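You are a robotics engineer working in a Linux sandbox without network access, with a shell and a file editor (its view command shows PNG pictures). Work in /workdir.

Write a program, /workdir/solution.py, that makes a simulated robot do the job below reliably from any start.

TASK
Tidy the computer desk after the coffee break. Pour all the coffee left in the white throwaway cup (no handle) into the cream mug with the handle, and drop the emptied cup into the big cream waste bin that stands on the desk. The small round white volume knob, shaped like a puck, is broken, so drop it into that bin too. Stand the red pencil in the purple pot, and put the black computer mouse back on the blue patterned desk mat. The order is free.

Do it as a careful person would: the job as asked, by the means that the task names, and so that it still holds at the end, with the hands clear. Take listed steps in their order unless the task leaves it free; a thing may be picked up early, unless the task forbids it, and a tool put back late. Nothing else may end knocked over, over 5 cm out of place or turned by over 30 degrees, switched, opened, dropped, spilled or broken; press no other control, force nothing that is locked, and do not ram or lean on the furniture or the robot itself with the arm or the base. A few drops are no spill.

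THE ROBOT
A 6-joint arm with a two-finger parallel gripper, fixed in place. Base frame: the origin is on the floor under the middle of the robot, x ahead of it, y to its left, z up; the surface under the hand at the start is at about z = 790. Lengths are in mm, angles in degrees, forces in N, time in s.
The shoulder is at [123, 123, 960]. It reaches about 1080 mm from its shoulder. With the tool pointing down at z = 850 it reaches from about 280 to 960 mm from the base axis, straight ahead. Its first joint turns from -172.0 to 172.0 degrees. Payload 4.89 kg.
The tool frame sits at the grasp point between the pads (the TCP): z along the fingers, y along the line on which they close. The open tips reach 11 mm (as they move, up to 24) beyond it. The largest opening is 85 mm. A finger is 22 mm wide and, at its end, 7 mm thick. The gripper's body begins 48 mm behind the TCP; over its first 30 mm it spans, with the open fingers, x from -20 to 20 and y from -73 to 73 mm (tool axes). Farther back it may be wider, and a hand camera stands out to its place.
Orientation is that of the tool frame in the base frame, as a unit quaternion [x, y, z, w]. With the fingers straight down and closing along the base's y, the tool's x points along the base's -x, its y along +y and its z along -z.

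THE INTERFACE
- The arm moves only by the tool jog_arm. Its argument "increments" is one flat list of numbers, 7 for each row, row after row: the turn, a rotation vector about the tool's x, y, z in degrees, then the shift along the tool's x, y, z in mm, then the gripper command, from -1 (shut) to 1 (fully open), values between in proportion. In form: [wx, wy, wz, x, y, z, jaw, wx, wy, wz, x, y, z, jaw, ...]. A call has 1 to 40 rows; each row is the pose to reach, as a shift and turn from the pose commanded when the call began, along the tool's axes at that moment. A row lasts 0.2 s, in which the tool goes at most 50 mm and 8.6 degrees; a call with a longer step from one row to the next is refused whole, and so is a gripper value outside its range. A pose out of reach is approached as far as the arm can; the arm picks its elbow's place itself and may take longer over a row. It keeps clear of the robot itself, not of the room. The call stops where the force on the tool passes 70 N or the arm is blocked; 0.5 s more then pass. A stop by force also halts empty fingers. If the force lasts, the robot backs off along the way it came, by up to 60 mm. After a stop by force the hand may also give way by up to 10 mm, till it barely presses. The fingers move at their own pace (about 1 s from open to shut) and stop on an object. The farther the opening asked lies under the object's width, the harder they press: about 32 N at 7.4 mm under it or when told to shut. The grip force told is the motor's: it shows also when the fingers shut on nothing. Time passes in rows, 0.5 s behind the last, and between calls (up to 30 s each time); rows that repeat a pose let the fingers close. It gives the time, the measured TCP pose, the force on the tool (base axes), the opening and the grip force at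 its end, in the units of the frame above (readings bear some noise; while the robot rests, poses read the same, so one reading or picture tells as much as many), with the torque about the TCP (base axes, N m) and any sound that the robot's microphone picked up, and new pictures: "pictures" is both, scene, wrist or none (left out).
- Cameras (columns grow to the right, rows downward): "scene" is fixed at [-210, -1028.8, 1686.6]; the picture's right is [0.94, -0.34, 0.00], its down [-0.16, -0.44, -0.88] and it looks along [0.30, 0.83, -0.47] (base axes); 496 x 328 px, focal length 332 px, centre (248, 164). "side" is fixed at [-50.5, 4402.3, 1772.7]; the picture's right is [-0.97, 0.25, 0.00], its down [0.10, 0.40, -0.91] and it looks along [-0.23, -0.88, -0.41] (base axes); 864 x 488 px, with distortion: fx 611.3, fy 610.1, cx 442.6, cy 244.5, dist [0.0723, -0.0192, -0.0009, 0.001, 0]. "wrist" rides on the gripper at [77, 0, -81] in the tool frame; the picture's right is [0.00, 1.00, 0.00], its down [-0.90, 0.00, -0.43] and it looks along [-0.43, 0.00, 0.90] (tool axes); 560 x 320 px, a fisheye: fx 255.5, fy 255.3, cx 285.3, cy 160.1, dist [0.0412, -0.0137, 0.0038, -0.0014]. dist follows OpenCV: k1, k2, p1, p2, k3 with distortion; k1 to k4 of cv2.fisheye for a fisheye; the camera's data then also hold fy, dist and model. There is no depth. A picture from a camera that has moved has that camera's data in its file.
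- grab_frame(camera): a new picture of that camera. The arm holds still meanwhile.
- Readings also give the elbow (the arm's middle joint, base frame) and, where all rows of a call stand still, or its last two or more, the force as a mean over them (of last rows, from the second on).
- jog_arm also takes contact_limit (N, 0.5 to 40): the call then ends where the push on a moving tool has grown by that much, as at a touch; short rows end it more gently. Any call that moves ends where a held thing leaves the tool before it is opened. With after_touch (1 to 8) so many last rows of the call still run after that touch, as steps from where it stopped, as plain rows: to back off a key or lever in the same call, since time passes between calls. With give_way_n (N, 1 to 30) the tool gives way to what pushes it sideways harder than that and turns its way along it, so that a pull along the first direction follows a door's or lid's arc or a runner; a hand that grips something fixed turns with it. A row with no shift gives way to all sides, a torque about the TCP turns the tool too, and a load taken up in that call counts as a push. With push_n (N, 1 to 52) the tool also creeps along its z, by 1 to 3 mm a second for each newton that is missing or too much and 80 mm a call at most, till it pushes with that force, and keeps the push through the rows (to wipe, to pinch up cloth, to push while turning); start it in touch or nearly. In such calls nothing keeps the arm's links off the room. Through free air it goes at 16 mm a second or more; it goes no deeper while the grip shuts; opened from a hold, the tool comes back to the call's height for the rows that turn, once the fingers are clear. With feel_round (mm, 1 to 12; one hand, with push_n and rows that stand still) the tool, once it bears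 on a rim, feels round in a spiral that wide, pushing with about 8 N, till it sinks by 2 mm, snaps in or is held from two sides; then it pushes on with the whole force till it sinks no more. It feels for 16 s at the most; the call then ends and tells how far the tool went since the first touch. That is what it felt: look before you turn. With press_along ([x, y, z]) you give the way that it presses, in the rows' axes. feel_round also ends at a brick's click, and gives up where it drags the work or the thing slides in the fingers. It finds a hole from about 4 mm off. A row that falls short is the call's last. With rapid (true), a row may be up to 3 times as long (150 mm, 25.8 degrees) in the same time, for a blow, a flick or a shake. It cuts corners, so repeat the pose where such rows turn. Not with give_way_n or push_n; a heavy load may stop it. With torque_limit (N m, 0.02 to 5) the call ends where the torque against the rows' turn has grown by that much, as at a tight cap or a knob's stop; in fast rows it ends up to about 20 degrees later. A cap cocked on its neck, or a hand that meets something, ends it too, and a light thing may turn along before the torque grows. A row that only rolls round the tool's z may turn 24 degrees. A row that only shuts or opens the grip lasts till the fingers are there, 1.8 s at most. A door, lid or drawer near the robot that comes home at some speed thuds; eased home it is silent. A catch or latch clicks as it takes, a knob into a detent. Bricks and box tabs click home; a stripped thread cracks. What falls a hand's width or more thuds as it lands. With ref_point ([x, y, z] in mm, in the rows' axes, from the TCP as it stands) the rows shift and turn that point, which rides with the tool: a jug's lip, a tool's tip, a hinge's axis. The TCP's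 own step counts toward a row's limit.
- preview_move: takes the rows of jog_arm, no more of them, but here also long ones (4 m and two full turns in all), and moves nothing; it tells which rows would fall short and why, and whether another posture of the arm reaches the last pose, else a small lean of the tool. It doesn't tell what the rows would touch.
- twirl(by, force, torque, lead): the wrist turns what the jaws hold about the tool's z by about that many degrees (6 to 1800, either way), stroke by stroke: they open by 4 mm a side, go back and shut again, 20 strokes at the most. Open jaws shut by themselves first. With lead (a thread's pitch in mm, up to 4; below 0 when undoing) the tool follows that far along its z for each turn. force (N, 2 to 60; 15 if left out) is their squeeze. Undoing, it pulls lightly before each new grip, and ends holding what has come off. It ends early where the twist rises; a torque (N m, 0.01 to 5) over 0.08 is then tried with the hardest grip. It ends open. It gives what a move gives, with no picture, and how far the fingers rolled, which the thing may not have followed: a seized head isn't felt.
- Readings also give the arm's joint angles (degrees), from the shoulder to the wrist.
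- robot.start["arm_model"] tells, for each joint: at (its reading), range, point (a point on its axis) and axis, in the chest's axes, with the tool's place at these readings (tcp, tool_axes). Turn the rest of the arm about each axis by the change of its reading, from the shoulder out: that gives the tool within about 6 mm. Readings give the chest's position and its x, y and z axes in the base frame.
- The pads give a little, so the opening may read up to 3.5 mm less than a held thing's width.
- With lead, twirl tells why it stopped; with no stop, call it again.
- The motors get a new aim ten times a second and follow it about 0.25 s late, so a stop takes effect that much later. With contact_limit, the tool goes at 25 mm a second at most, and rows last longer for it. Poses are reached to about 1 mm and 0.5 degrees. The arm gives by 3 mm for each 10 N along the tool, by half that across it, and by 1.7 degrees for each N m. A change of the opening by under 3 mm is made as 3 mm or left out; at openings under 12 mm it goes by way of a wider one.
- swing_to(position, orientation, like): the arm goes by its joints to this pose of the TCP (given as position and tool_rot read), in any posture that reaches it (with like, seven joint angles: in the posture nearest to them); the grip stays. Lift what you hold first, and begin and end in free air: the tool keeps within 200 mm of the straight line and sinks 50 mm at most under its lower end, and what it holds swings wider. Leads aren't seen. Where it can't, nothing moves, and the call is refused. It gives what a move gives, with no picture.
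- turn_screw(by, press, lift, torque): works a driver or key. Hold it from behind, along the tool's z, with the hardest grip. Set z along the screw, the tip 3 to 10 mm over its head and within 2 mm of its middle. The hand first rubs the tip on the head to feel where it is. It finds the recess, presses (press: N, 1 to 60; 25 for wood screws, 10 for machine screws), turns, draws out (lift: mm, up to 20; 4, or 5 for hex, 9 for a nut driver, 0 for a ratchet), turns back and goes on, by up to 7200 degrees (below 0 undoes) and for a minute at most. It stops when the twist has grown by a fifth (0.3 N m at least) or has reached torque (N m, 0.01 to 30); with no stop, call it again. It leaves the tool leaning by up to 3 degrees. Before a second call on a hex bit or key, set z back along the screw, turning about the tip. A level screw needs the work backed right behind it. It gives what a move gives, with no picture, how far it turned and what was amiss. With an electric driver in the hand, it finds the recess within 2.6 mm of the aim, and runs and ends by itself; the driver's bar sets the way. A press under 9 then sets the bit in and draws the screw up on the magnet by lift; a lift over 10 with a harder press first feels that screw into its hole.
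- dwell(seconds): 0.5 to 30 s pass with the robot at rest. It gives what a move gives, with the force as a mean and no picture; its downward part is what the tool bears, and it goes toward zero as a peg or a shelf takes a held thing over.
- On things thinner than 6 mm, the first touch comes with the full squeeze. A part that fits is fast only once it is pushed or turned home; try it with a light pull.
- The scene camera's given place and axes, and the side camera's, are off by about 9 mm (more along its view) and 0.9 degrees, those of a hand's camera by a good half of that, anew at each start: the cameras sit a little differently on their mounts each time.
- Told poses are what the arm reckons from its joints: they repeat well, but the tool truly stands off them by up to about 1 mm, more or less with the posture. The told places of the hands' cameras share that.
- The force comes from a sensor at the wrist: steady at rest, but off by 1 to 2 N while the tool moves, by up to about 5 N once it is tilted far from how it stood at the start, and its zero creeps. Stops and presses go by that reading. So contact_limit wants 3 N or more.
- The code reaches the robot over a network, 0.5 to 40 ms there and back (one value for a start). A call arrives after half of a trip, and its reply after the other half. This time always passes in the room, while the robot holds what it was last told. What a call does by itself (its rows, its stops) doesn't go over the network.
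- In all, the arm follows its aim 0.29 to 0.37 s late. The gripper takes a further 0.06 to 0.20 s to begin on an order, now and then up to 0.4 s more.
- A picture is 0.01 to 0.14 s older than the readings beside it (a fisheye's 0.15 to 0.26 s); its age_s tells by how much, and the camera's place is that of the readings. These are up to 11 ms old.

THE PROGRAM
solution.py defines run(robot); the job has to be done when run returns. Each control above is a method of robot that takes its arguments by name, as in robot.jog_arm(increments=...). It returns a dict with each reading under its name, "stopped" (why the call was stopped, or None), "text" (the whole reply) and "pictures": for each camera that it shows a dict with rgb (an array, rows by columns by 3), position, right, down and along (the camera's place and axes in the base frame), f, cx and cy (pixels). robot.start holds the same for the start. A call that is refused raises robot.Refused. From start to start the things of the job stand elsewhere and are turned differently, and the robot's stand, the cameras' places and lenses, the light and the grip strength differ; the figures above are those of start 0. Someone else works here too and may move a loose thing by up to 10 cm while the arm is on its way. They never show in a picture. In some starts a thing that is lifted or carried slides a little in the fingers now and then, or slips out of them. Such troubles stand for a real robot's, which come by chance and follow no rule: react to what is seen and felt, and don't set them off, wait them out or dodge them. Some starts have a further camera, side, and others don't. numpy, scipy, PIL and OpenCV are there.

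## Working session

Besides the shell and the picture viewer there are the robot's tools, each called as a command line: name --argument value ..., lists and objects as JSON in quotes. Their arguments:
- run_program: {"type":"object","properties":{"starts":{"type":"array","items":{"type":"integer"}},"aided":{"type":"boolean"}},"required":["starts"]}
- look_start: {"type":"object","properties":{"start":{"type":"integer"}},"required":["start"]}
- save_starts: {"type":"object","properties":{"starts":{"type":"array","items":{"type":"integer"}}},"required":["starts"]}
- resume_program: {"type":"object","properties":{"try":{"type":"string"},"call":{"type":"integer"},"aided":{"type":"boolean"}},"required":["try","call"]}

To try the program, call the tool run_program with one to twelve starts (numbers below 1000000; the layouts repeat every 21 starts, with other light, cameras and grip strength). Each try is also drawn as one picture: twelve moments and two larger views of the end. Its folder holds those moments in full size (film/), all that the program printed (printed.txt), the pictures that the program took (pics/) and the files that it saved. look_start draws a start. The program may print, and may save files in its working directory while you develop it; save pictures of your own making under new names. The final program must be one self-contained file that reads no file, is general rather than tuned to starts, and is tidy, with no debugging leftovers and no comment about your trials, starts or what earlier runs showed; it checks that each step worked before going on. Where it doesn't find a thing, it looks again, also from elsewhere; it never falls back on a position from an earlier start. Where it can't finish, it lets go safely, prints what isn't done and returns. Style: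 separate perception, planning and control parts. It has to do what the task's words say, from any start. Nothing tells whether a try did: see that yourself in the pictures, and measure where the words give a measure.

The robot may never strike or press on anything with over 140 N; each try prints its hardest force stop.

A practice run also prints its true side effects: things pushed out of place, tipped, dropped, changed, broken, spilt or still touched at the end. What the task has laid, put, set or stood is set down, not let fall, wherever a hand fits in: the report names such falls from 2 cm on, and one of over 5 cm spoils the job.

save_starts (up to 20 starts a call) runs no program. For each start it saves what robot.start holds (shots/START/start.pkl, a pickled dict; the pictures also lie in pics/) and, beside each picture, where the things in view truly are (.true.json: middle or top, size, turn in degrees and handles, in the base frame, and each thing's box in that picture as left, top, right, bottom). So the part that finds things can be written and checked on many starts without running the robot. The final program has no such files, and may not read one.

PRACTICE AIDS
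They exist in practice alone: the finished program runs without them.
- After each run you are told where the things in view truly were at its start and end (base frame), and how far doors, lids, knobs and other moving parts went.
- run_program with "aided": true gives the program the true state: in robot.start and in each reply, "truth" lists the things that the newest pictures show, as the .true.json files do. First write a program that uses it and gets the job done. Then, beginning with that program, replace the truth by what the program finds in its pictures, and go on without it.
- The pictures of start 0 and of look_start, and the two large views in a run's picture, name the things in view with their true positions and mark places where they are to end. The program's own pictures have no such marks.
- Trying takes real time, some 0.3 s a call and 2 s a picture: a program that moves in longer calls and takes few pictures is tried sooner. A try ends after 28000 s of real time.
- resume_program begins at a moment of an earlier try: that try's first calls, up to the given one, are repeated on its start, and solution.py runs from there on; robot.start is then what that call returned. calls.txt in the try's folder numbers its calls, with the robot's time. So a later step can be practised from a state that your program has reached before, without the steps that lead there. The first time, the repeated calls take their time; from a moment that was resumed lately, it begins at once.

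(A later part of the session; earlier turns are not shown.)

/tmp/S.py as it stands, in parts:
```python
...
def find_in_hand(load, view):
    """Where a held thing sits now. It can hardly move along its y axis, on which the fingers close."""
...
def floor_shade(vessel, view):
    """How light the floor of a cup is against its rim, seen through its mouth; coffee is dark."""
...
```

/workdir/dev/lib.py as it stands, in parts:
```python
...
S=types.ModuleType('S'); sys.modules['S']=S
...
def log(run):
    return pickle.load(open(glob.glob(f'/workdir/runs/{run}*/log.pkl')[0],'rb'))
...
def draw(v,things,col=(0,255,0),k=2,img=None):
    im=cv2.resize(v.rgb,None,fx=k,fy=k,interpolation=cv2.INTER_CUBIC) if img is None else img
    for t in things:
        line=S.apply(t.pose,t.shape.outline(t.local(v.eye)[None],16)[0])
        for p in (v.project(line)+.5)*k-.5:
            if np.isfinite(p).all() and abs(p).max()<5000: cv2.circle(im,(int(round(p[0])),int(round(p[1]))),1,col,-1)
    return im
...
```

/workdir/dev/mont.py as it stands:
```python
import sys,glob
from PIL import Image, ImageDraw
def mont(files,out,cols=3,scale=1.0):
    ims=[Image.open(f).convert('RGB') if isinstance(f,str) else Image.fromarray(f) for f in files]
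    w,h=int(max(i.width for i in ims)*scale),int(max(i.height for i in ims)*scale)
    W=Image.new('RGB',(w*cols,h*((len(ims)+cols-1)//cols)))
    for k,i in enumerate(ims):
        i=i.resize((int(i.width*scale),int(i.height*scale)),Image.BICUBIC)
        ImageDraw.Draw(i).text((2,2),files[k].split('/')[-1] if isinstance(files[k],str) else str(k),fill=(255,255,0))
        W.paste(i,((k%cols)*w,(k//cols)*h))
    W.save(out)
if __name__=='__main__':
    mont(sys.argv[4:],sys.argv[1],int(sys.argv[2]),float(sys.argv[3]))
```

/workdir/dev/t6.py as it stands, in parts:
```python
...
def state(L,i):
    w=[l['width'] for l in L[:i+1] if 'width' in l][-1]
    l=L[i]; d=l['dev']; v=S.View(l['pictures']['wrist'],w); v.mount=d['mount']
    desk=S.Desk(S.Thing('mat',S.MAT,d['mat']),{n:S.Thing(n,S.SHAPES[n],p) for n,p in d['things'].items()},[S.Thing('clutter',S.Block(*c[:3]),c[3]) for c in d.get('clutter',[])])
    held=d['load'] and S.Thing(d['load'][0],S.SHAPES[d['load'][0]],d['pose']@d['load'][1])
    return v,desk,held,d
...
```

run_program --starts '[2,6,15,16,17,18,19,0]' --aided true

```text
start 2: the program ran to its end; ended at 258 s after 108 calls; force stops 0; side effects: none; picture: runs/017_start2/film.png
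truly, at the start (base frame, mm): mixing cup middle [480.0, 210.0, 833.0], turned -180.0 degrees; mug middle [540.0, 32.0, 840.0], turned -90.0 degrees; volume knob middle [560.0, 530.0, 807.0], turned -180.0 degrees; pencil middle [450.0, 430.0, 797.0], turned -90.0 degrees; printed pot top [570.0, 350.0, 797.0], turned -180.0 degrees; fan test stand middle [-960.0, 3494.0, 893.0], turned 0.0 degrees; computer mouse middle [650.0, -310.0, 808.0], turned -100.0 degrees; desk mat middle [545.0, 180.0, 791.0], turned -180.0 degrees
truly, at the end (base frame, mm): mixing cup middle [423.0, -410.0, 834.0], turned 151.0 degrees; mug middle [540.0, 32.0, 840.0], turned -90.0 degrees; volume knob middle [480.0, -344.0, 808.0], turned 43.0 degrees; pencil middle [560.0, 338.0, 880.0], turned 58.0 degrees; printed pot top [570.0, 350.0, 797.0], turned -180.0 degrees; fan test stand middle [-960.0, 3494.0, 893.0], turned 0.0 degrees; computer mouse middle [530.0, -182.0, 811.0], turned 100.0 degrees; desk mat middle [545.0, 180.0, 791.0], turned -180.0 degrees; cream waste bin middle [450.0, -383.0, 908.0], turned 89.0 degrees; wrist rest middle [445.0, 0.0, 799.0], turned -180.0 degrees; desk speaker middle [830.0, -180.0, 850.0], turned -90.0 degrees; desk speaker middle [740.0, -420.0, 850.0], turned -90.0 degrees; keyboard middle [675.0, 80.0, 808.0], turned -90.0 degrees; standing desk top top [550.0, 0.0, 790.0], turned -90.0 degrees; monitor middle [874.0, 30.0, 1062.0], turned -90.0 degrees
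truly, parts that move: drive dock copy button slides from 0 (shut) to 4 (open) mm: -0 at the start, -0 to -0 on the way, -0 at the end; computer power switch turns from 0 (shut) to 44 (open) degrees: -0 at the start, -0 to -0 on the way, -0 at the end
[108] LEFT []
[108] end t 257.8 calls 109 real 606

start 6: the program ran to its end; ended at 255 s after 108 calls; force stops 0; side effects: none; picture: runs/017_start6/film.png
truly, at the start (base frame, mm): mixing cup middle [530.0, 160.0, 833.0], turned 180.0 degrees; mug middle [590.0, -18.0, 840.0], turned -90.0 degrees; volume knob middle [610.0, 480.0, 807.0], turned 180.0 degrees; pencil middle [500.0, 380.0, 797.0], turned -90.0 degrees; printed pot top [620.0, 300.0, 797.0], turned 180.0 degrees; fan test stand middle [-909.0, 3444.0, 893.0], turned 0.0 degrees; computer mouse middle [690.0, -344.0, 808.0], turned 80.0 degrees; desk mat middle [595.0, 130.0, 791.0], turned 180.0 degrees
truly, at the end (base frame, mm): mixing cup middle [540.0, -530.0, 825.0], turned 169.0 degrees; mug middle [590.0, -18.0, 840.0], turned -90.0 degrees; pencil middle [606.0, 286.0, 881.0], turned 46.0 degrees; printed pot top [620.0, 300.0, 797.0], turned 180.0 degrees; fan test stand middle [-909.0, 3444.0, 893.0], turned 0.0 degrees; computer mouse middle [595.0, -230.0, 811.0], turned 91.0 degrees; desk mat middle [595.0, 130.0, 791.0], turned 180.0 degrees; wrist rest middle [495.0, -50.0, 799.0], turned 180.0 degrees; desk speaker middle [880.0, -230.0, 850.0], turned -90.0 degrees; cream waste bin middle [525.0, -546.0, 908.0], turned 72.0 degrees; desk speaker middle [790.0, -470.0, 850.0], turned -90.0 degrees; keyboard middle [725.0, 30.0, 808.0], turned -90.0 degrees; standing desk top top [600.0,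 -50.0, 790.0], turned -90.0 degrees; monitor middle [924.0, -20.0, 1062.0], turned -90.0 degrees
truly, parts that move: drive dock copy button slides from 0 (shut) to 4 (open) mm: -0 at the start, -0 to -0 on the way, -0 at the end; computer power switch turns from 0 (shut) to 44 (open) degrees: -0 at the start, -0 to -0 on the way, -0 at the end; middle computer fan turns from 0 (shut) to 360 (open) degrees: 0 at the start, 0 to 0 on the way, 0 at the end; top computer fan turns from 0 (shut) to 360 (open) degrees: 0 at the start, 0 to 0 on the way, 0 at the end; small printer file dial turns from 0 (shut) to 120 (open) degrees: 0 at the start, 0 to 0 on the way, 0 at the end; bottom computer fan turns from 0 (shut) to 360 (open) degrees: 0 at the start, 0 to 0 on the way, 0 at the end
[108] LEFT []
[108] end t 255.0 calls 109 real 618

start 15: the program ran to its end; ended at 303 s after 130 calls; force stops 0; side effects: none; picture: runs/017_start15/film.png
truly, at the start (base frame, mm): mixing cup middle [530.0, 210.0, 833.0], turned 180.0 degrees; mug middle [590.0, 32.0, 840.0], turned -90.0 degrees; volume knob middle [610.0, 530.0, 807.0], turned 180.0 degrees; pencil middle [500.0, 430.0, 797.0], turned -90.0 degrees; printed pot top [620.0, 350.0, 797.0], turned 180.0 degrees; fan test stand middle [-909.0, 3494.0, 893.0], turned 0.0 degrees; computer mouse middle [713.0, -314.0, 808.0], turned 91.0 degrees; desk mat middle [595.0, 180.0, 791.0], turned 180.0 degrees
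truly, at the end (base frame, mm): mixing cup middle [578.0, -499.0, 834.0], turned -142.0 degrees; mug middle [590.0, 32.0, 840.0], turned -90.0 degrees; volume knob middle [558.0, -580.0, 808.0], turned -167.0 degrees; pencil middle [620.0, 330.0, 881.0], turned 89.0 degrees; printed pot top [620.0, 350.0, 797.0], turned 180.0 degrees; fan test stand middle [-909.0, 3494.0, 893.0], turned 0.0 degrees; computer mouse middle [594.0, -181.0, 811.0], turned 91.0 degrees; desk mat middle [595.0, 180.0, 791.0], turned 180.0 degrees; wrist rest middle [495.0, 0.0, 799.0], turned 180.0 degrees; desk speaker middle [880.0, -180.0, 850.0], turned -90.0 degrees; desk speaker middle [790.0, -420.0, 850.0], turned -90.0 degrees; keyboard middle [725.0, 80.0, 808.0], turned -90.0 degrees; cream waste bin middle [568.0, -534.0, 908.0], turned 152.0 degrees; monitor middle [924.0, 30.0, 1062.0], turned -90.0 degrees; standing desk top top [600.0, 0.0, 790.0], turned -90.0 degrees
truly, parts that move: drive dock copy button slides from 0 (shut) to 4 (open) mm: -0 at the start, -0 to -0 on the way, -0 at the end; computer power switch turns from 0 (shut) to 44 (open) degrees: -0 at the start, -0 to -0 on the way, -0 at the end; middle computer fan turns from 0 (shut) to 360 (open) degrees: 0 at the start, 0 to 0 on the way, 0 at the end; top computer fan turns from 0 (shut) to 360 (open) degrees: 0 at the start, 0 to 0 on the way, 0 at the end
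[75] Trouble: the pencil slipped out of the fingers.
[108] TRUE* mouse moved by [69.  1.  0.] tilt 0
[130] LEFT []
[130] end t 302.6 calls 131 real 690

start 16: the program ran to its end; ended at 270 s after 109 calls; force stops 0; side effects: none; picture: runs/017_start16/film.png
truly, at the start (base frame, mm): mixing cup middle [480.0, 210.0, 833.0], turned -180.0 degrees; mug middle [540.0, 32.0, 840.0], turned -90.0 degrees; volume knob middle [560.0, 530.0, 807.0], turned -180.0 degrees; pencil middle [450.0, 430.0, 797.0], turned -90.0 degrees; printed pot top [570.0, 350.0, 797.0], turned -180.0 degrees; fan test stand middle [-960.0, 3494.0, 893.0], turned 0.0 degrees; computer mouse middle [650.0, -310.0, 808.0], turned -100.0 degrees; desk mat middle [545.0, 180.0, 791.0], turned -180.0 degrees
truly, at the end (base frame, mm): mixing cup middle [539.0, -477.0, 834.0], turned 106.0 degrees; mug middle [540.0, 32.0, 840.0], turned -90.0 degrees; volume knob middle [560.0, -566.0, 808.0], turned -91.0 degrees; printed pot top [570.0, 350.0, 797.0], turned -180.0 degrees; fan test stand middle [-960.0, 3494.0, 893.0], turned 0.0 degrees; computer mouse middle [535.0, -181.0, 811.0], turned -90.0 degrees; desk mat middle [545.0, 180.0, 791.0], turned -180.0 degrees; wrist rest middle [445.0, 0.0, 799.0], turned -180.0 degrees; desk speaker middle [830.0, -180.0, 850.0], turned -90.0 degrees; desk speaker middle [740.0, -420.0, 850.0], turned -90.0 degrees; keyboard middle [675.0, 80.0, 808.0], turned -90.0 degrees; cream waste bin middle [550.0, -517.0, 908.0], turned 86.0 degrees; standing desk top top [550.0, 0.0, 790.0], turned -90.0 degrees; monitor middle [874.0, 30.0, 1062.0], turned -90.0 degrees
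truly, parts that move: drive dock copy button slides from 0 (shut) to 4 (open) mm: -0 at the start, -0 to -0 on the way, -0 at the end; small printer door turns from 0 (shut) to 110 (open) degrees: 0 at the start, 0 to 0 on the way, 0 at the end; small printer bed slides from 0 (shut) to 89 (open) mm: -0 at the start, -0 to -0 on the way, -0 at the end; computer power switch turns from 0 (shut) to 44 (open) degrees: -0 at the start, -0 to -0 on the way, -0 at the end; middle computer fan turns from 0 (shut) to 360 (open) degrees: 0 at the start, 0 to 0 on the way, 0 at the end; top computer fan turns from 0 (shut) to 360 (open) degrees: 0 at the start, 0 to 0 on the way, 0 at the end; bottom computer fan turns from 0 (shut) to 360 (open) degrees: 0 at the start, 0 to 0 on the way, 0 at the end
[109] LEFT []
[109] end t 270.2 calls 110 real 641

start 17: the program ran to its end; ended at 326 s after 140 calls; force stops 0; side effects: none; picture: runs/017_start17/film.png
truly, at the start (base frame, mm): mixing cup middle [530.0, 210.0, 833.0], turned 180.0 degrees; mug middle [590.0, 32.0, 840.0], turned -90.0 degrees; volume knob middle [610.0, 530.0, 807.0], turned 180.0 degrees; pencil middle [500.0, 430.0, 797.0], turned -90.0 degrees; printed pot top [620.0, 350.0, 797.0], turned 180.0 degrees; fan test stand middle [-882.0, 3474.0, 893.0], turned 19.0 degrees; computer mouse middle [700.0, -310.0, 808.0], turned -100.0 degrees; desk mat middle [595.0, 180.0, 791.0], turned 180.0 degrees
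truly, at the end (base frame, mm): mixing cup middle [572.0, -471.0, 834.0], turned 128.0 degrees; mug middle [590.0, 32.0, 840.0], turned -90.0 degrees; volume knob middle [576.0, -539.0, 808.0], turned -172.0 degrees; printed pot top [620.0, 350.0, 797.0], turned 180.0 degrees; fan test stand middle [-882.0, 3474.0, 893.0], turned 19.0 degrees; computer mouse middle [596.0, -180.0, 811.0], turned -89.0 degrees; desk mat middle [595.0, 180.0, 791.0], turned 180.0 degrees; wrist rest middle [495.0, 0.0, 799.0], turned 180.0 degrees; desk speaker middle [880.0, -180.0, 850.0], turned -90.0 degrees; desk speaker middle [790.0, -420.0, 850.0], turned -90.0 degrees; keyboard middle [725.0, 80.0, 808.0], turned -90.0 degrees; cream waste bin middle [578.0, -512.0, 908.0], turned 178.0 degrees; standing desk top top [600.0, 0.0, 790.0], turned -90.0 degrees; monitor middle [924.0, 30.0, 1062.0], turned -90.0 degrees
truly, parts that move: drive dock copy button slides from 0 (shut) to 4 (open) mm: -0 at the start, -0 to -0 on the way, -0 at the end; middle computer fan turns from 0 (shut) to 360 (open) degrees: 0 at the start, 0 to 0 on the way, 0 at the end; top computer fan turns from 0 (shut) to 360 (open) degrees: 0 at the start, 0 to 0 on the way, 0 at the end; bottom computer fan turns from 0 (shut) to 360 (open) degrees: 0 at the start, 0 to 0 on the way, 0 at the end; small printer file dial turns from 0 (shut) to 120 (open) degrees: 0 at the start, 0 to 0 on the way, 0 at the end; computer power switch turns from 0 (shut) to 44 (open) degrees: -0 at the start, -0 to -0 on the way, -0 at the end; small printer door turns from 0 (shut) to 110 (open) degrees: 0 at the start, 0 to 0 on the way, 0 at the end
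[25] Trouble: the knob slipped out of the fingers.
[116] Trouble: the mouse slipped out of the fingers.
[140] LEFT []
[140] end t 325.6 calls 141 real 682

start 18: the program ran to its end; ended at 266 s after 108 calls; force stops 0; side effects: none; picture: runs/017_start18/film.png
truly, at the start (base frame, mm): mixing cup middle [530.0, 260.0, 833.0], turned 180.0 degrees; mug middle [590.0, 82.0, 840.0], turned -90.0 degrees; volume knob middle [610.0, 580.0, 807.0], turned 180.0 degrees; pencil middle [500.0, 480.0, 797.0], turned -90.0 degrees; printed pot top [620.0, 400.0, 797.0], turned 180.0 degrees; fan test stand middle [-909.0, 3544.0, 893.0], turned 0.0 degrees; computer mouse middle [568.0, -295.0, 808.0], turned -165.0 degrees; desk mat middle [595.0, 230.0, 791.0], turned 180.0 degrees
truly, at the end (base frame, mm): mixing cup middle [639.0, -543.0, 825.0], turned 174.0 degrees; mug middle [590.0, 82.0, 840.0], turned -90.0 degrees; volume knob middle [619.0, -473.0, 808.0], turned -12.0 degrees; printed pot top [620.0, 400.0, 797.0], turned 180.0 degrees; fan test stand middle [-909.0, 3544.0, 893.0], turned 0.0 degrees; computer mouse middle [585.0, -129.0, 811.0], turned -90.0 degrees; desk mat middle [595.0, 230.0, 791.0], turned 180.0 degrees; wrist rest middle [495.0, 50.0, 799.0], turned 180.0 degrees; desk speaker middle [880.0, -130.0, 850.0], turned -90.0 degrees; desk speaker middle [790.0, -370.0, 850.0], turned -90.0 degrees; keyboard middle [725.0, 130.0, 808.0], turned -90.0 degrees; standing desk top top [600.0, 50.0, 790.0], turned -90.0 degrees; monitor middle [924.0, 80.0, 1062.0], turned -90.0 degrees; cream waste bin middle [624.0, -523.0, 908.0], turned 179.0 degrees
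truly, parts that move: drive dock copy button slides from 0 (shut) to 4 (open) mm: -0 at the start, -0 to -0 on the way, -0 at the end; middle computer fan turns from 0 (shut) to 360 (open) degrees: 0 at the start, 0 to 0 on the way, 0 at the end; top computer fan turns from 0 (shut) to 360 (open) degrees: 0 at the start, 0 to 0 on the way, 0 at the end; bottom computer fan turns from 0 (shut) to 360 (open) degrees: 0 at the start, 0 to 0 on the way, 0 at the end; computer power switch turns from 0 (shut) to 44 (open) degrees: -0 at the start, -0 to -0 on the way, -0 at the end
[108] LEFT []
[108] end t 265.8 calls 109 real 600

start 19: the program ran to its end; ended at 259 s after 108 calls; force stops 0; side effects: none; picture: runs/017_start19/film.png
truly, at the start (base frame, mm): mixing cup middle [580.0, 260.0, 833.0], turned 180.0 degrees; mug middle [640.0, 82.0, 840.0], turned -90.0 degrees; cream waste bin top [594.0, -473.0, 793.0], turned -49.0 degrees; volume knob middle [660.0, 580.0, 807.0], turned 180.0 degrees; pencil middle [550.0, 480.0, 797.0], turned -90.0 degrees; printed pot top [670.0, 400.0, 797.0], turned 180.0 degrees; fan test stand middle [-859.0, 3544.0, 893.0], turned 0.0 degrees; computer mouse middle [568.0, -259.0, 808.0], turned -84.0 degrees; desk mat middle [645.0, 230.0, 791.0], turned 180.0 degrees
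truly, at the end (base frame, mm): mixing cup middle [610.0, -455.0, 834.0], turned 126.0 degrees; mug middle [640.0, 82.0, 840.0], turned -90.0 degrees; cream waste bin top [592.0, -474.0, 793.0], turned -49.0 degrees; volume knob middle [629.0, -510.0, 808.0], turned -26.0 degrees; pencil middle [671.0, 380.0, 881.0], turned 87.0 degrees; printed pot top [670.0, 400.0, 797.0], turned 180.0 degrees; fan test stand middle [-859.0, 3544.0, 893.0], turned 0.0 degrees; computer mouse middle [635.0, -130.0, 811.0], turned -90.0 degrees; desk mat middle [645.0, 230.0, 791.0], turned 180.0 degrees; wrist rest middle [545.0, 50.0, 799.0], turned 180.0 degrees; desk speaker middle [930.0, -130.0, 850.0], turned -90.0 degrees; desk speaker middle [840.0, -370.0, 850.0], turned -90.0 degrees; keyboard middle [775.0, 130.0, 808.0], turned -90.0 degrees; cream waste bin middle [592.0, -474.0, 908.0], turned -49.0 degrees; standing desk top top [650.0, 50.0, 790.0], turned -90.0 degrees; monitor middle [974.0, 80.0, 1062.0], turned -90.0 degrees
truly, parts that move: computer power switch turns from 0 (shut) to 44 (open) degrees: -0 at the start, -0 to -0 on the way, -0 at the end; drive dock copy button slides from 0 (shut) to 4 (open) mm: -0 at the start, -0 to -0 on the way, -0 at the end; middle computer fan turns from 0 (shut) to 360 (open) degrees: 0 at the start, 0 to 0 on the way, 0 at the end; top computer fan turns from 0 (shut) to 360 (open) degrees: 0 at the start, 0 to 0 on the way, 0 at the end
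[108] LEFT []
[108] end t 258.9 calls 109 real 594

start 0: the program ran to its end; ended at 292 s after 124 calls; force stops 0; side effects: none; picture: runs/017_start0/film.png
truly, at the start (base frame, mm): mixing cup middle [498.0, 266.0, 833.0], turned -177.0 degrees; mug middle [569.0, 92.0, 840.0], turned -87.0 degrees; volume knob middle [559.0, 590.0, 807.0], turned -177.0 degrees; pencil middle [455.0, 484.0, 797.0], turned -87.0 degrees; printed pot top [580.0, 411.0, 797.0], turned -177.0 degrees; fan test stand middle [-909.0, 3494.0, 893.0], turned 0.0 degrees; computer mouse middle [592.0, -306.0, 808.0], turned 70.0 degrees; desk mat middle [565.0, 240.0, 791.0], turned -177.0 degrees
truly, at the end (base frame, mm): mixing cup middle [573.0, -479.0, 834.0], turned 84.0 degrees; mug middle [569.0, 92.0, 840.0], turned -87.0 degrees; volume knob middle [505.0, -453.0, 808.0], turned 69.0 degrees; printed pot top [580.0, 411.0, 797.0], turned -177.0 degrees; fan test stand middle [-909.0, 3494.0, 893.0], turned 0.0 degrees; computer mouse middle [577.0, -119.0, 811.0], turned 93.0 degrees; desk mat middle [565.0, 240.0, 791.0], turned -177.0 degrees; wrist rest middle [476.0, 54.0, 799.0], turned -177.0 degrees; desk speaker middle [880.0, -180.0, 850.0], turned -90.0 degrees; keyboard middle [701.0, 148.0, 808.0], turned -87.0 degrees; standing desk top top [600.0, 0.0, 790.0], turned -90.0 degrees; monitor middle [924.0, 30.0, 1062.0], turned -90.0 degrees; cream waste bin middle [536.0, -491.0, 908.0], turned 9.0 degrees; desk speaker middle [790.0, -420.0, 850.0], turned -90.0 degrees
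truly, parts that move: drive dock copy button slides from 0 (shut) to 4 (open) mm: -0 at the start, -0 to -0 on the way, -0 at the end; small printer door turns from 0 (shut) to 110 (open) degrees: 0 at the start, 0 to 0 on the way, 0 at the end; small printer bed slides from 0 (shut) to 89 (open) mm: -0 at the start, -0 to -0 on the way, -0 at the end; middle computer fan turns from 0 (shut) to 360 (open) degrees: 0 at the start, 0 to 0 on the way, 0 at the end; computer power switch turns from 0 (shut) to 44 (open) degrees: -0 at the start, -0 to -0 on the way, -0 at the end; top computer fan turns from 0 (shut) to 360 (open) degrees: 0 at the start, 0 to 0 on the way, 0 at the end; small printer file dial turns from 0 (shut) to 120 (open) degrees: 0 at the start, 0 to 0 on the way, 0 at the end; bottom computer fan turns from 0 (shut) to 360 (open) degrees: 0 at the start, 0 to 0 on the way, 0 at the end
[75] Trouble: the pencil slipped out of the fingers.
[124] LEFT []
[124] end t 292.0 calls 125 real 673
```

```bash
cd /workdir; for s in 2 6 15 16 17 18 19 0; do echo "== $s"; grep -E "MISS|STOP|held|TRUE|find|shade|litter|is_gone" runs/017_start$s/dev.txt | grep -v "6v" | cut -c1-170; done | head -220
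```

```text
== 2
   MISS #12 3.3mm 0.2deg rows 28 {}
   MISS #23 1.9mm 0.5deg rows 29 {}
   #27 t76.1 [ 450. -379. 1016.] w85.2 g0.1 F[-0.3, 0.1, 0.0] STOP  thud
      TRUE knob moved by [-126. -232. -301.] tilt 0
   MISS #31 2.2mm 0.4deg rows 12 {}
   litter_area #32 -> 1503.0
   floor_shade #46 -> 0.3223729431629181
      held cup: true-believed in tool [10.2  0.5 -2.4] tilt 30 believed 35
   floor_shade #52 -> 0.9129058122634888
   #57 t142.2 [ 448. -380. 1015.] w85.2 g0.1 F[-0.5, 0.5, -0.1] STOP  thud
      TRUE cup moved by [-103. -311. -274.] tilt 0
      TRUE knob moved by [12. 14.  0.] tilt 0
   litter_area #62 -> 5409.0
   MISS #64 3.9mm 0.1deg rows 28 {}
   #70 t166.4 [450. 495. 817.] w32.0 g0.1 F[0.7, 0.7, 0.0] STOP stopped in row 7: the force on the tool changed by as much a 
   #83 t197.6 [561. 330. 946.] w7.2 g36.1 F[0.1, -0.1, 1.0] STOP stopped in row 26: the force on the tool changed by as much  
      TRUE pencil moved by [  -9.  -11. -152.] tilt 107
   MISS #89 2.4mm 0.2deg rows 31 {}
   #104 t252.1 [ 539. -180.  817.] w68.8 g35.3 F[0.9, 1.0, 1.4] STOP stopped in row 13: the force on the tool changed by as much  
      TRUE mouse moved by [  -1.    0. -188.] tilt 0
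== 6
   MISS #12 2.7mm 0.2deg rows 28 {}
   find bin #24 1v -> [ 525. -543.  908.]  0.0s
   #27 t76.6 [ 528. -541. 1016.] w85.3 g0.0 F[0.2, -0.5, 0.4] STOP  thud
   find bin #30 1v -> [ 524. -542.  908.]  0.0s
      TRUE knob moved by [-146. -306. -294.] tilt 90
   litter_area #32 -> 1026.0
   MISS #34 2.3mm 0.3deg rows 25 {}
   floor_shade #46 -> 0.2392963021993637
   floor_shade #52 -> 0.8281911611557007
   #57 t145.6 [ 523. -545. 1024.] w85.3 g0.1 F[0.4, -0.9, 0.2] STOP  thud
   MISS #59 1.9mm 0.6deg rows 12 {}
      TRUE cup moved by [  17. -283. -276.] tilt 87
      TRUE knob moved by [-1.  6.  0.] tilt 90
   litter_area #62 -> 6948.0
   MISS #64 4.3mm 0.6deg rows 30 {}
   #70 t170.2 [499. 446. 816.] w31.2 g0.0 F[0.4, -1.4, 0.7] STOP stopped in row 7: the force on the tool changed by as much a 
   #83 t201.6 [608. 280. 948.] w7.3 g30.9 F[-0.8, -1.9, 0.1] STOP stopped in row 26: the force on the tool changed by as much  
      TRUE pencil moved by [ -14.  -13. -150.] tilt 103
   #104 t249.3 [ 594. -229.  814.] w66.0 g30.9 F[-0.1, 0.1, 0.3] STOP stopped in row 13: the force on the tool changed by as much  
      TRUE mouse moved by [  -1.   -1. -187.] tilt 0
== 15
   MISS #12 4.0mm 0.3deg rows 28 {}
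   find bin #24 1v -> [ 567. -535.  908.]  0.0s
   #27 t79.6 [ 567. -533. 1016.] w85.1 g0.0 F[-0.7, -0.4, 0.5] STOP  thud
      TRUE knob moved by [ -12. -332. -297.] tilt 0
   find bin #30 1v -> [ 567. -534.  908.]  0.0s
   litter_area #32 -> 1467.0
   MISS #34 3.1mm 0.3deg rows 25 {}
   floor_shade #46 -> 0.16036078333854675
   floor_shade #52 -> 0.7727755904197693
   MISS #53 1.9mm 0.2deg rows 20 {}
   #57 t150.8 [ 565. -541. 1017.] w85.1 g0.0 F[-0.6, -0.2, 0.4] STOP  thud
      TRUE cup moved by [  13. -264. -268.] tilt 0
      TRUE knob moved by [ 3. -5.  0.] tilt 0
   litter_area #62 -> 5472.0
   MISS #64 1.8mm 0.3deg rows 31 {}
   #70 t176.4 [500. 495. 817.] w31.6 g0.0 F[-1.1, -0.9, 0.7] STOP stopped in row 8: the force on the tool changed by as much a 
   #75 t185.2 [499. 495. 998.] w0.0 g29.7 F[-1.4, -0.9, 0.2] STOP stopped in row 7: the held thing left the tool; the commande 
      TRUE pencil moved by [-2. 33.  0.] tilt 36
   #86 t200.6 [498. 528. 817.] w31.9 g0.1 F[-1.3, -0.5, 0.4] STOP stopped in row 7: the force on the tool changed by as much a 
   #99 t234.0 [620. 325. 949.] w6.4 g36.7 F[1.3, 1.6, 1.1] STOP stopped in row 26: the force on the tool changed by as much  
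      TRUE pencil moved by [   0.  -17. -150.] tilt 102
      TRUE* mouse moved by [69.  1.  0.] tilt 0
   #126 t296.3 [ 594. -180.  820.] w65.2 g34.8 F[-0.2, -0.4, 1.1] STOP stopped in row 14: the force on the tool changed by as much  
      TRUE mouse moved by [  -1.    0. -187.] tilt 0
== 16
   MISS #24 1.9mm 0.3deg rows 25 {}
   find bin #25 1v -> [ 548. -518.  908.]  0.0s
   #28 t83.6 [ 545. -519. 1016.] w85.2 g0.0 F[0.0, -0.2, 1.2] STOP  thud
      TRUE knob moved by [ 293.   28. -298.] tilt 180
   find bin #31 1v -> [ 549. -517.  908.]  0.0s
   litter_area #33 -> 1395.0
   floor_shade #47 -> 0.1146194115281105
   floor_shade #53 -> 0.6149061918258667
   #58 t156.7 [ 547. -522. 1018.] w85.2 g0.2 F[0.5, -0.3, -0.4] STOP  thud
      TRUE cup moved by [ -10. -260. -266.] tilt 0
      TRUE knob moved by [ 2. -3.  0.] tilt 180
   litter_area #63 -> 5121.0
   MISS #65 2.0mm 0.2deg rows 31 {}
   #71 t182.4 [450. 495. 817.] w31.2 g0.1 F[0.7, -1.1, -0.6] STOP stopped in row 7: the force on the tool changed by as much a 
   #84 t215.0 [561. 327. 948.] w7.5 g31.7 F[0.2, 0.1, 3.3] STOP stopped in row 26: the force on the tool changed by as much  
      TRUE pencil moved by [  -9.  -13. -149.] tilt 102
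   MISS #90 2.5mm 0.2deg rows 25 {}
   #105 t264.2 [ 536. -181.  814.] w65.5 g32.1 F[-1.5, 0.5, 3.5] STOP stopped in row 13: the force on the tool changed by as much  
      TRUE mouse moved by [  -1.   -1. -187.] tilt 0
== 17
   MISS #5 2.2mm 0.3deg rows 17 {}
   MISS #7 1.8mm 0.2deg rows 17 {}
   MISS #23 5.6mm 0.5deg rows 34 {}
   find bin #24 1v -> [ 577. -507.  908.]  0.0s
   #25 t70.7 [ 608. -371. 1101.] w0.8 g1.3 F[-0.2, -0.2, -1.5] STOP stopped in row 8: the held thing left the tool; the commande thud
      TRUE knob moved by [  23.  -67. -299.] tilt 0
      held knob: true-believed in tool [0.9 0.5 4.9] tilt 51 believed 51
   #45 t113.2 [ 578. -505. 1016.] w85.2 g0.1 F[0.0, -0.3, -0.3] STOP  thud
      TRUE knob moved by [   0. -320. -297.] tilt 0
   litter_area #50 -> 1485.0
   MISS #52 2.1mm 0.5deg rows 24 {}
   floor_shade #64 -> 0.278189480304718
   floor_shade #70 -> 0.5097699761390686
   #75 t184.1 [ 573. -516. 1019.] w85.2 g0.1 F[-0.3, 0.3, -0.7] STOP  thud
   MISS #77 2.0mm 0.5deg rows 14 {}
      TRUE cup moved by [  -5. -260. -267.] tilt 0
   litter_area #80 -> 5373.0
   MISS #82 2.1mm 0.2deg rows 30 {}
   #88 t209.4 [499. 496. 816.] w31.2 g0.0 F[-0.6, -0.5, 0.0] STOP stopped in row 8: the force on the tool changed by as much a 
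   #101 t241.5 [613. 330. 949.] w7.2 g29.8 F[-0.3, 0.1, 2.3] STOP stopped in row 26: the force on the tool changed by as much  
      TRUE pencil moved by [  -9.  -16. -149.] tilt 103
   #116 t274.3 [ 687. -307.  860.] w22.4 g1.0 F[-0.9, -0.5, -0.7] STOP stopped in row 6: the held thing left the tool; the commande 
      TRUE mouse moved by [-4.  2.  0.] tilt 0
   #136 t319.7 [ 596. -180.  815.] w66.0 g29.7 F[-1.5, 0.0, 0.1] STOP stopped in row 14: the force on the tool changed by as much  
      TRUE mouse moved by [   1.    0. -187.] tilt 0
== 18
   MISS #12 3.2mm 0.3deg rows 27 {}
   MISS #23 2.3mm 0.3deg rows 36 {}
   #27 t79.5 [ 625. -517. 1016.] w85.1 g0.0 F[-0.5, -0.1, 0.6] STOP  thud
   MISS #29 2.0mm 0.2deg rows 13 {}
      TRUE knob moved by [  -1. -253. -300.] tilt 180
   litter_area #32 -> 1566.0
   MISS #34 2.8mm 0.4deg rows 26 {}
   floor_shade #46 -> 0.3238380551338196
   floor_shade #52 -> 0.8890252113342285
   #57 t150.8 [ 623. -528. 1019.] w85.1 g0.1 F[-0.6, -0.6, 1.0] STOP  thud
      TRUE cup moved by [  18. -321. -275.] tilt 86
      TRUE knob moved by [-2.  6.  0.] tilt 180
   litter_area #62 -> 6651.0
   #70 t176.3 [500. 544. 817.] w31.8 g0.0 F[-0.6, 0.6, 2.5] STOP stopped in row 8: the force on the tool changed by as much a 
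   #83 t208.7 [618. 380. 948.] w7.8 g34.9 F[0.7, -1.1, -0.2] STOP stopped in row 26: the force on the tool changed by as much  
      TRUE pencil moved by [ -11.   16. -150.] tilt 80
   #104 t259.9 [ 583. -130.  814.] w65.5 g34.5 F[-0.8, -0.2, 0.8] STOP stopped in row 14: the force on the tool changed by as much  
      TRUE mouse moved by [  -2.    1. -188.] tilt 0
== 19
   MISS #12 2.8mm 0.2deg rows 27 {}
   #27 t78.3 [ 595. -469. 1015.] w84.8 g0.1 F[-0.3, 0.1, 0.9] STOP  thud
      TRUE knob moved by [  36. -331. -298.] tilt 180
   litter_area #32 -> 1242.0
   floor_shade #46 -> 0.1981888860464096
   floor_shade #52 -> 0.7649331092834473
   #57 t147.4 [ 588. -477. 1018.] w85.1 g0.1 F[-0.8, 0.2, 1.3] STOP  thud
   MISS #59 2.0mm 0.5deg rows 15 {}
      TRUE cup moved by [  20. -282. -268.] tilt 0
   litter_area #62 -> 6435.0
   MISS #64 2.2mm 0.3deg rows 29 {}
   #70 t172.4 [550. 544. 817.] w31.9 g0.1 F[-0.6, 0.0, 1.8] STOP stopped in row 7: the force on the tool changed by as much a 
   #83 t204.4 [676. 376. 948.] w7.3 g34.7 F[0.1, 0.1, 0.9] STOP stopped in row 26: the force on the tool changed by as much  
      TRUE pencil moved by [  -1.  -19. -150.] tilt 103
   MISS #89 2.0mm 0.3deg rows 28 {}
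   #104 t253.1 [ 635. -130.  814.] w65.5 g34.6 F[-1.0, 0.1, 0.8] STOP stopped in row 14: the force on the tool changed by as much  
      TRUE mouse moved by [  -1.    2. -188.] tilt 0
== 0
   MISS #12 4.4mm 0.4deg rows 28 {}
   MISS #23 2.9mm 0.6deg rows 27 {}
   MISS #24 2.9mm 0.2deg rows 26 {}
   find bin #25 1v -> [ 532. -491.  908.]  0.0s
   #28 t84.3 [ 529. -493. 1016.] w85.3 g0.1 F[0.3, -0.1, 0.4] STOP  thud
   MISS #30 2.3mm 0.3deg rows 12 {}
      TRUE knob moved by [ 259.  108. -300.] tilt 180
   find bin #31 1v -> [ 534. -490.  908.]  0.0s
   litter_area #33 -> 1503.0
   MISS #35 2.9mm 0.6deg rows 38 {}
   floor_shade #47 -> 0.28414684534072876
      held cup: true-believed in tool [15.2 -0.  -2.1] tilt 31 believed 37
   floor_shade #53 -> 0.9582042098045349
   #58 t157.3 [ 537. -484. 1012.] w85.3 g0.0 F[1.4, 0.7, -2.4] STOP  thud
      TRUE cup moved by [  39. -280. -277.] tilt 0
      TRUE knob moved by [-1.  4.  0.] tilt 180
   litter_area #63 -> 5229.0
   MISS #65 2.2mm 0.2deg rows 32 {}
   #71 t183.1 [451. 548. 816.] w31.7 g0.2 F[-0.3, -1.6, -2.7] STOP stopped in row 8: the force on the tool changed by as much a 
   #75 t189.1 [451. 548. 862.] w0.0 g25.5 F[0.4, -2.6, -2.7] STOP stopped in row 7: the held thing left the tool; the commande 
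      TRUE pencil moved by [2. 3. 0.] tilt 0
   #86 t204.3 [452. 551. 816.] w32.0 g0.3 F[0.7, -2.2, -2.3] STOP stopped in row 8: the force on the tool changed by as much a 
      held pencil: true-believed in tool [-7.1 -0.7 -2.7] tilt 94 believed 180
   #99 t236.6 [580. 389. 946.] w7.6 g31.5 F[0.8, 1.0, 1.2] STOP stopped in row 26: the force on the tool changed by as much  
      TRUE pencil moved by [   2.  -19. -152.] tilt 106
   #120 t286.1 [ 576. -122.  821.] w64.1 g25.8 F[-0.4, 0.2, -0.6] STOP stopped in row 10: the force on the tool changed by as much  
      TRUE mouse moved by [  -1.    2. -186.] tilt 0
```

View /workdir/runs/017_start17/film.png

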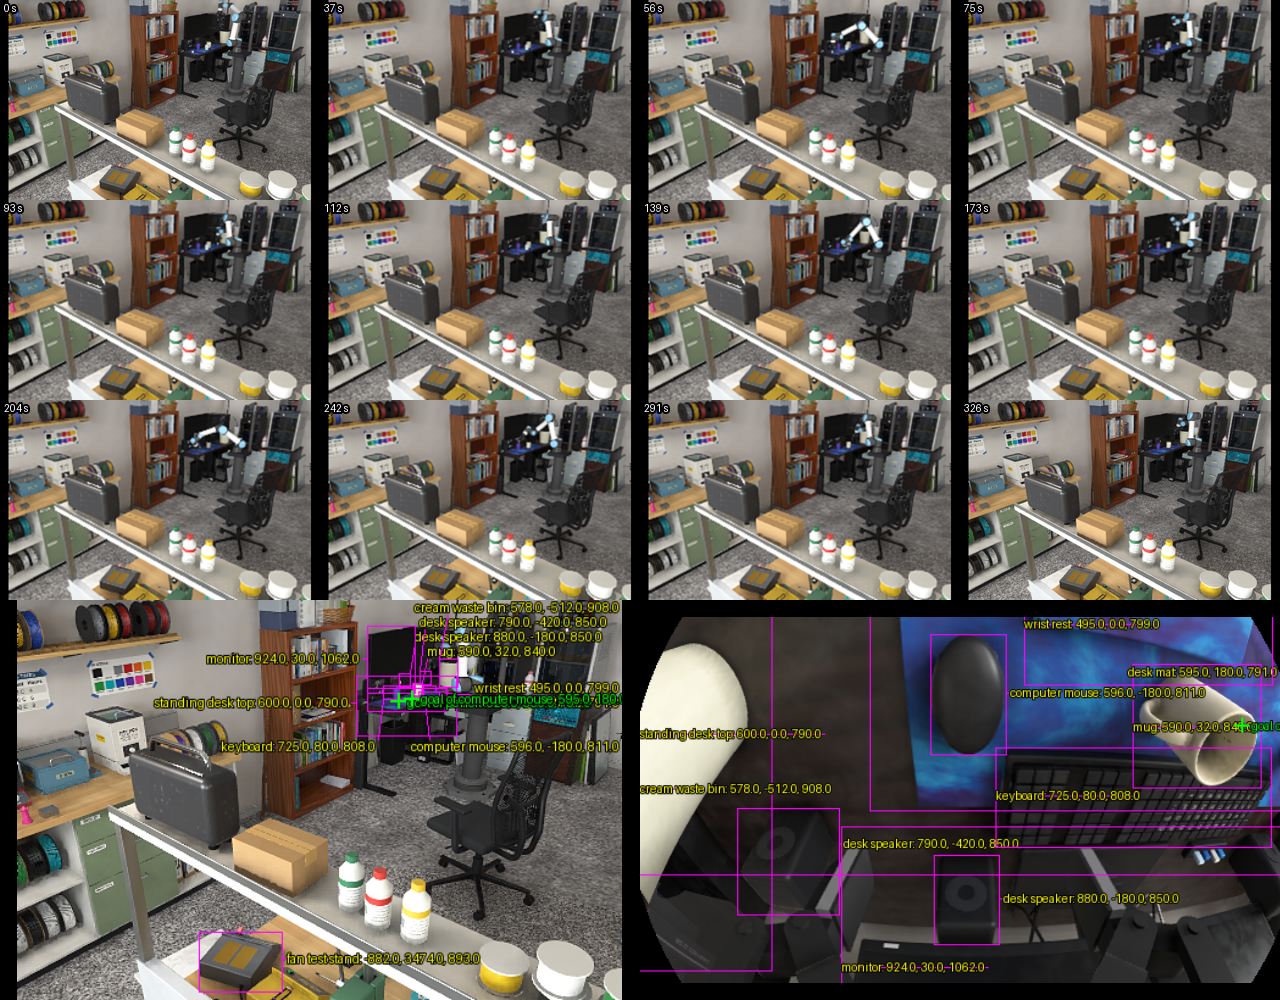

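```bash
cd /workdir/dev; cat lib.py; cat t6.py | head -40
```

```text
import glob,pickle,sys,time,json
import numpy as np, cv2
sys.path.insert(0,'/workdir/dev')
from mont import mont
def source(upto='99'):
    return ''.join(open(f).read() for f in sorted(glob.glob('/workdir/parts/*.py')) if f.split('/')[-1][:2]<=upto)
import types
S=types.ModuleType('S'); sys.modules['S']=S
open('/tmp/S.py','w').write(source())
exec(compile(source(),'/tmp/S.py','exec'),S.__dict__)
def log(run):
    return pickle.load(open(glob.glob(f'/workdir/runs/{run}*/log.pkl')[0],'rb'))
def views(L):
    V=[];w=85
    for l in L:
        w=l.get('width',w)
        if 'wrist' in l.get('pictures',{}):
            v=S.View(l['pictures']['wrist'],w); v.reply=l; V.append(v)
    return V
TN={'mixing cup':'cup','mug':'mug','volume knob':'knob','pencil':'pencil','printed pot':'pot','computer mouse':'mouse','cream waste bin':'bin','desk mat':'mat'}
def truth(items):
    T={}
    for t in items:
        n=TN.get(t['name'])
        if not n: continue
        c=np.array(t.get('centre',t.get('top')),float)
        if n=='mug': c=c-19*S.heading(t['yaw'])
        T[n]=dict(c=c,yaw=t['yaw']+(90 if n=='mouse' else 0),tilt=t.get('tilt',0),raw=t)
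    return T
def draw(v,things,col=(0,255,0),k=2,img=None):
    im=cv2.resize(v.rgb,None,fx=k,fy=k,interpolation=cv2.INTER_CUBIC) if img is None else img
    for t in things:
        line=S.apply(t.pose,t.shape.outline(t.local(v.eye)[None],16)[0])
        for p in (v.project(line)+.5)*k-.5:
            if np.isfinite(p).all() and abs(p).max()<5000: cv2.circle(im,(int(round(p[0])),int(round(p[1]))),1,col,-1)
    return im
def err(th,t):
    d=th.middle-t['c']; s=f"{d[0]:.1f},{d[1]:.1f}"
    if th.name=='mouse' or th.name=='mat': s+=f" a{S.wrap(S.bearing(th.pose[:3,0])-t['yaw'],180 if th.name=='mouse' else 90):.1f}"
    if th.name=='mug': s+=f" a{S.wrap(S.bearing(th.pose[:3,0])-t['yaw']):.0f}"
    if th.name=='pencil': s+=f" a{S.wrap(S.bearing(th.axis)-t['yaw'],180):.1f}"
    return s
def show(run,a,b,out='/workdir/view/a.png',cols=3,scale=1.0,over=True,pick=None):
    L=log(run); ims=[]; w=85
    for i,l in enumerate(L):
        w=l.get('width',w)
        if 'dev' in l and (a<=i<=b if pick is None else i in pick):
            v=S.View(l['pictures']['wrist'],w); d=l['dev']; v.mount=d['mount']
            th=[S.Thing(n,S.SHAPES[n],p) for n,p in d['things'].items()]
            if d['load']: th.append(S.Thing(d['load'][0],S.SHAPES[d['load'][0]],d['pose']@d['load'][1]))
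            im=v.rgb.copy()
            if over:
                for t in th:
                    line=S.apply(t.pose,t.shape.outline(t.local(v.eye)[None],8)[0])
                    for p in v.project(line):
                        if 0<=p[0]<559 and 0<=p[1]<319: im[int(p[1]+.5),int(p[0]+.5)]=(0,255,0)
            cv2.putText(im,f"#{i} "+' '.join(d['caller'][-2:]),(30,14),0,.45,(255,255,0)); ims.append(im)
    mont(ims,out,cols,scale)
from lib import *
def state(L,i):
    w=[l['width'] for l in L[:i+1] if 'width' in l][-1]
    l=L[i]; d=l['dev']; v=S.View(l['pictures']['wrist'],w); v.mount=d['mount']
    desk=S.Desk(S.Thing('mat',S.MAT,d['mat']),{n:S.Thing(n,S.SHAPES[n],p) for n,p in d['things'].items()},[S.Thing('clutter',S.Block(*c[:3]),c[3]) for c in d.get('clutter',[])])
    held=d['load'] and S.Thing(d['load'][0],S.SHAPES[d['load'][0]],d['pose']@d['load'][1])
    return v,desk,held,d
if __name__=='__main__':
  for run,idx in (('013',[42,45,47,53,55]),('014',[5,7])):
    L=log(run)
    for i in idx:
        v,desk,held,d=state(L,i); h=S.find_in_hand(held,v) or held
        print(run,i,S.holds_coffee(h,v))
  L=log('013'); 
  print([k for k in L[-1].keys()], L[-1].get('dev',{}).keys())
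  i=[i for i,l in enumerate(L) if 'dev' in l][-1]
  v,desk,held,d=state(L,i)
  for c in desk.clutter: print(c.shape,desk.mat.local(c.foot).round(),round(S.bearing(c.pose[:3,0])))
```

```bash
cd /workdir/dev; cat > t15.py <<'E'
from lib import *
from t6 import state
ims=[]
for run,idx in (('017_start17',(64,70)),('017_start0',(47,53)),('017_start16',(47,53))):
    L=log(run)
    for i in idx:
        v,desk,held,d=state(L,i); h=S.find_in_hand(held,v) or held
        im=draw(v,[held],(255,0,0),k=1); im=draw(v,[h],k=1,img=im)
        cv2.putText(im,f"{run} #{i} {S.floor_shade(h,v):.2f}",(30,14),0,.45,(255,255,0)); ims.append(im)
mont(ims,'/workdir/view/a.png',2,1.0)
E
python3 t15.py
```

```text
(no output)
```

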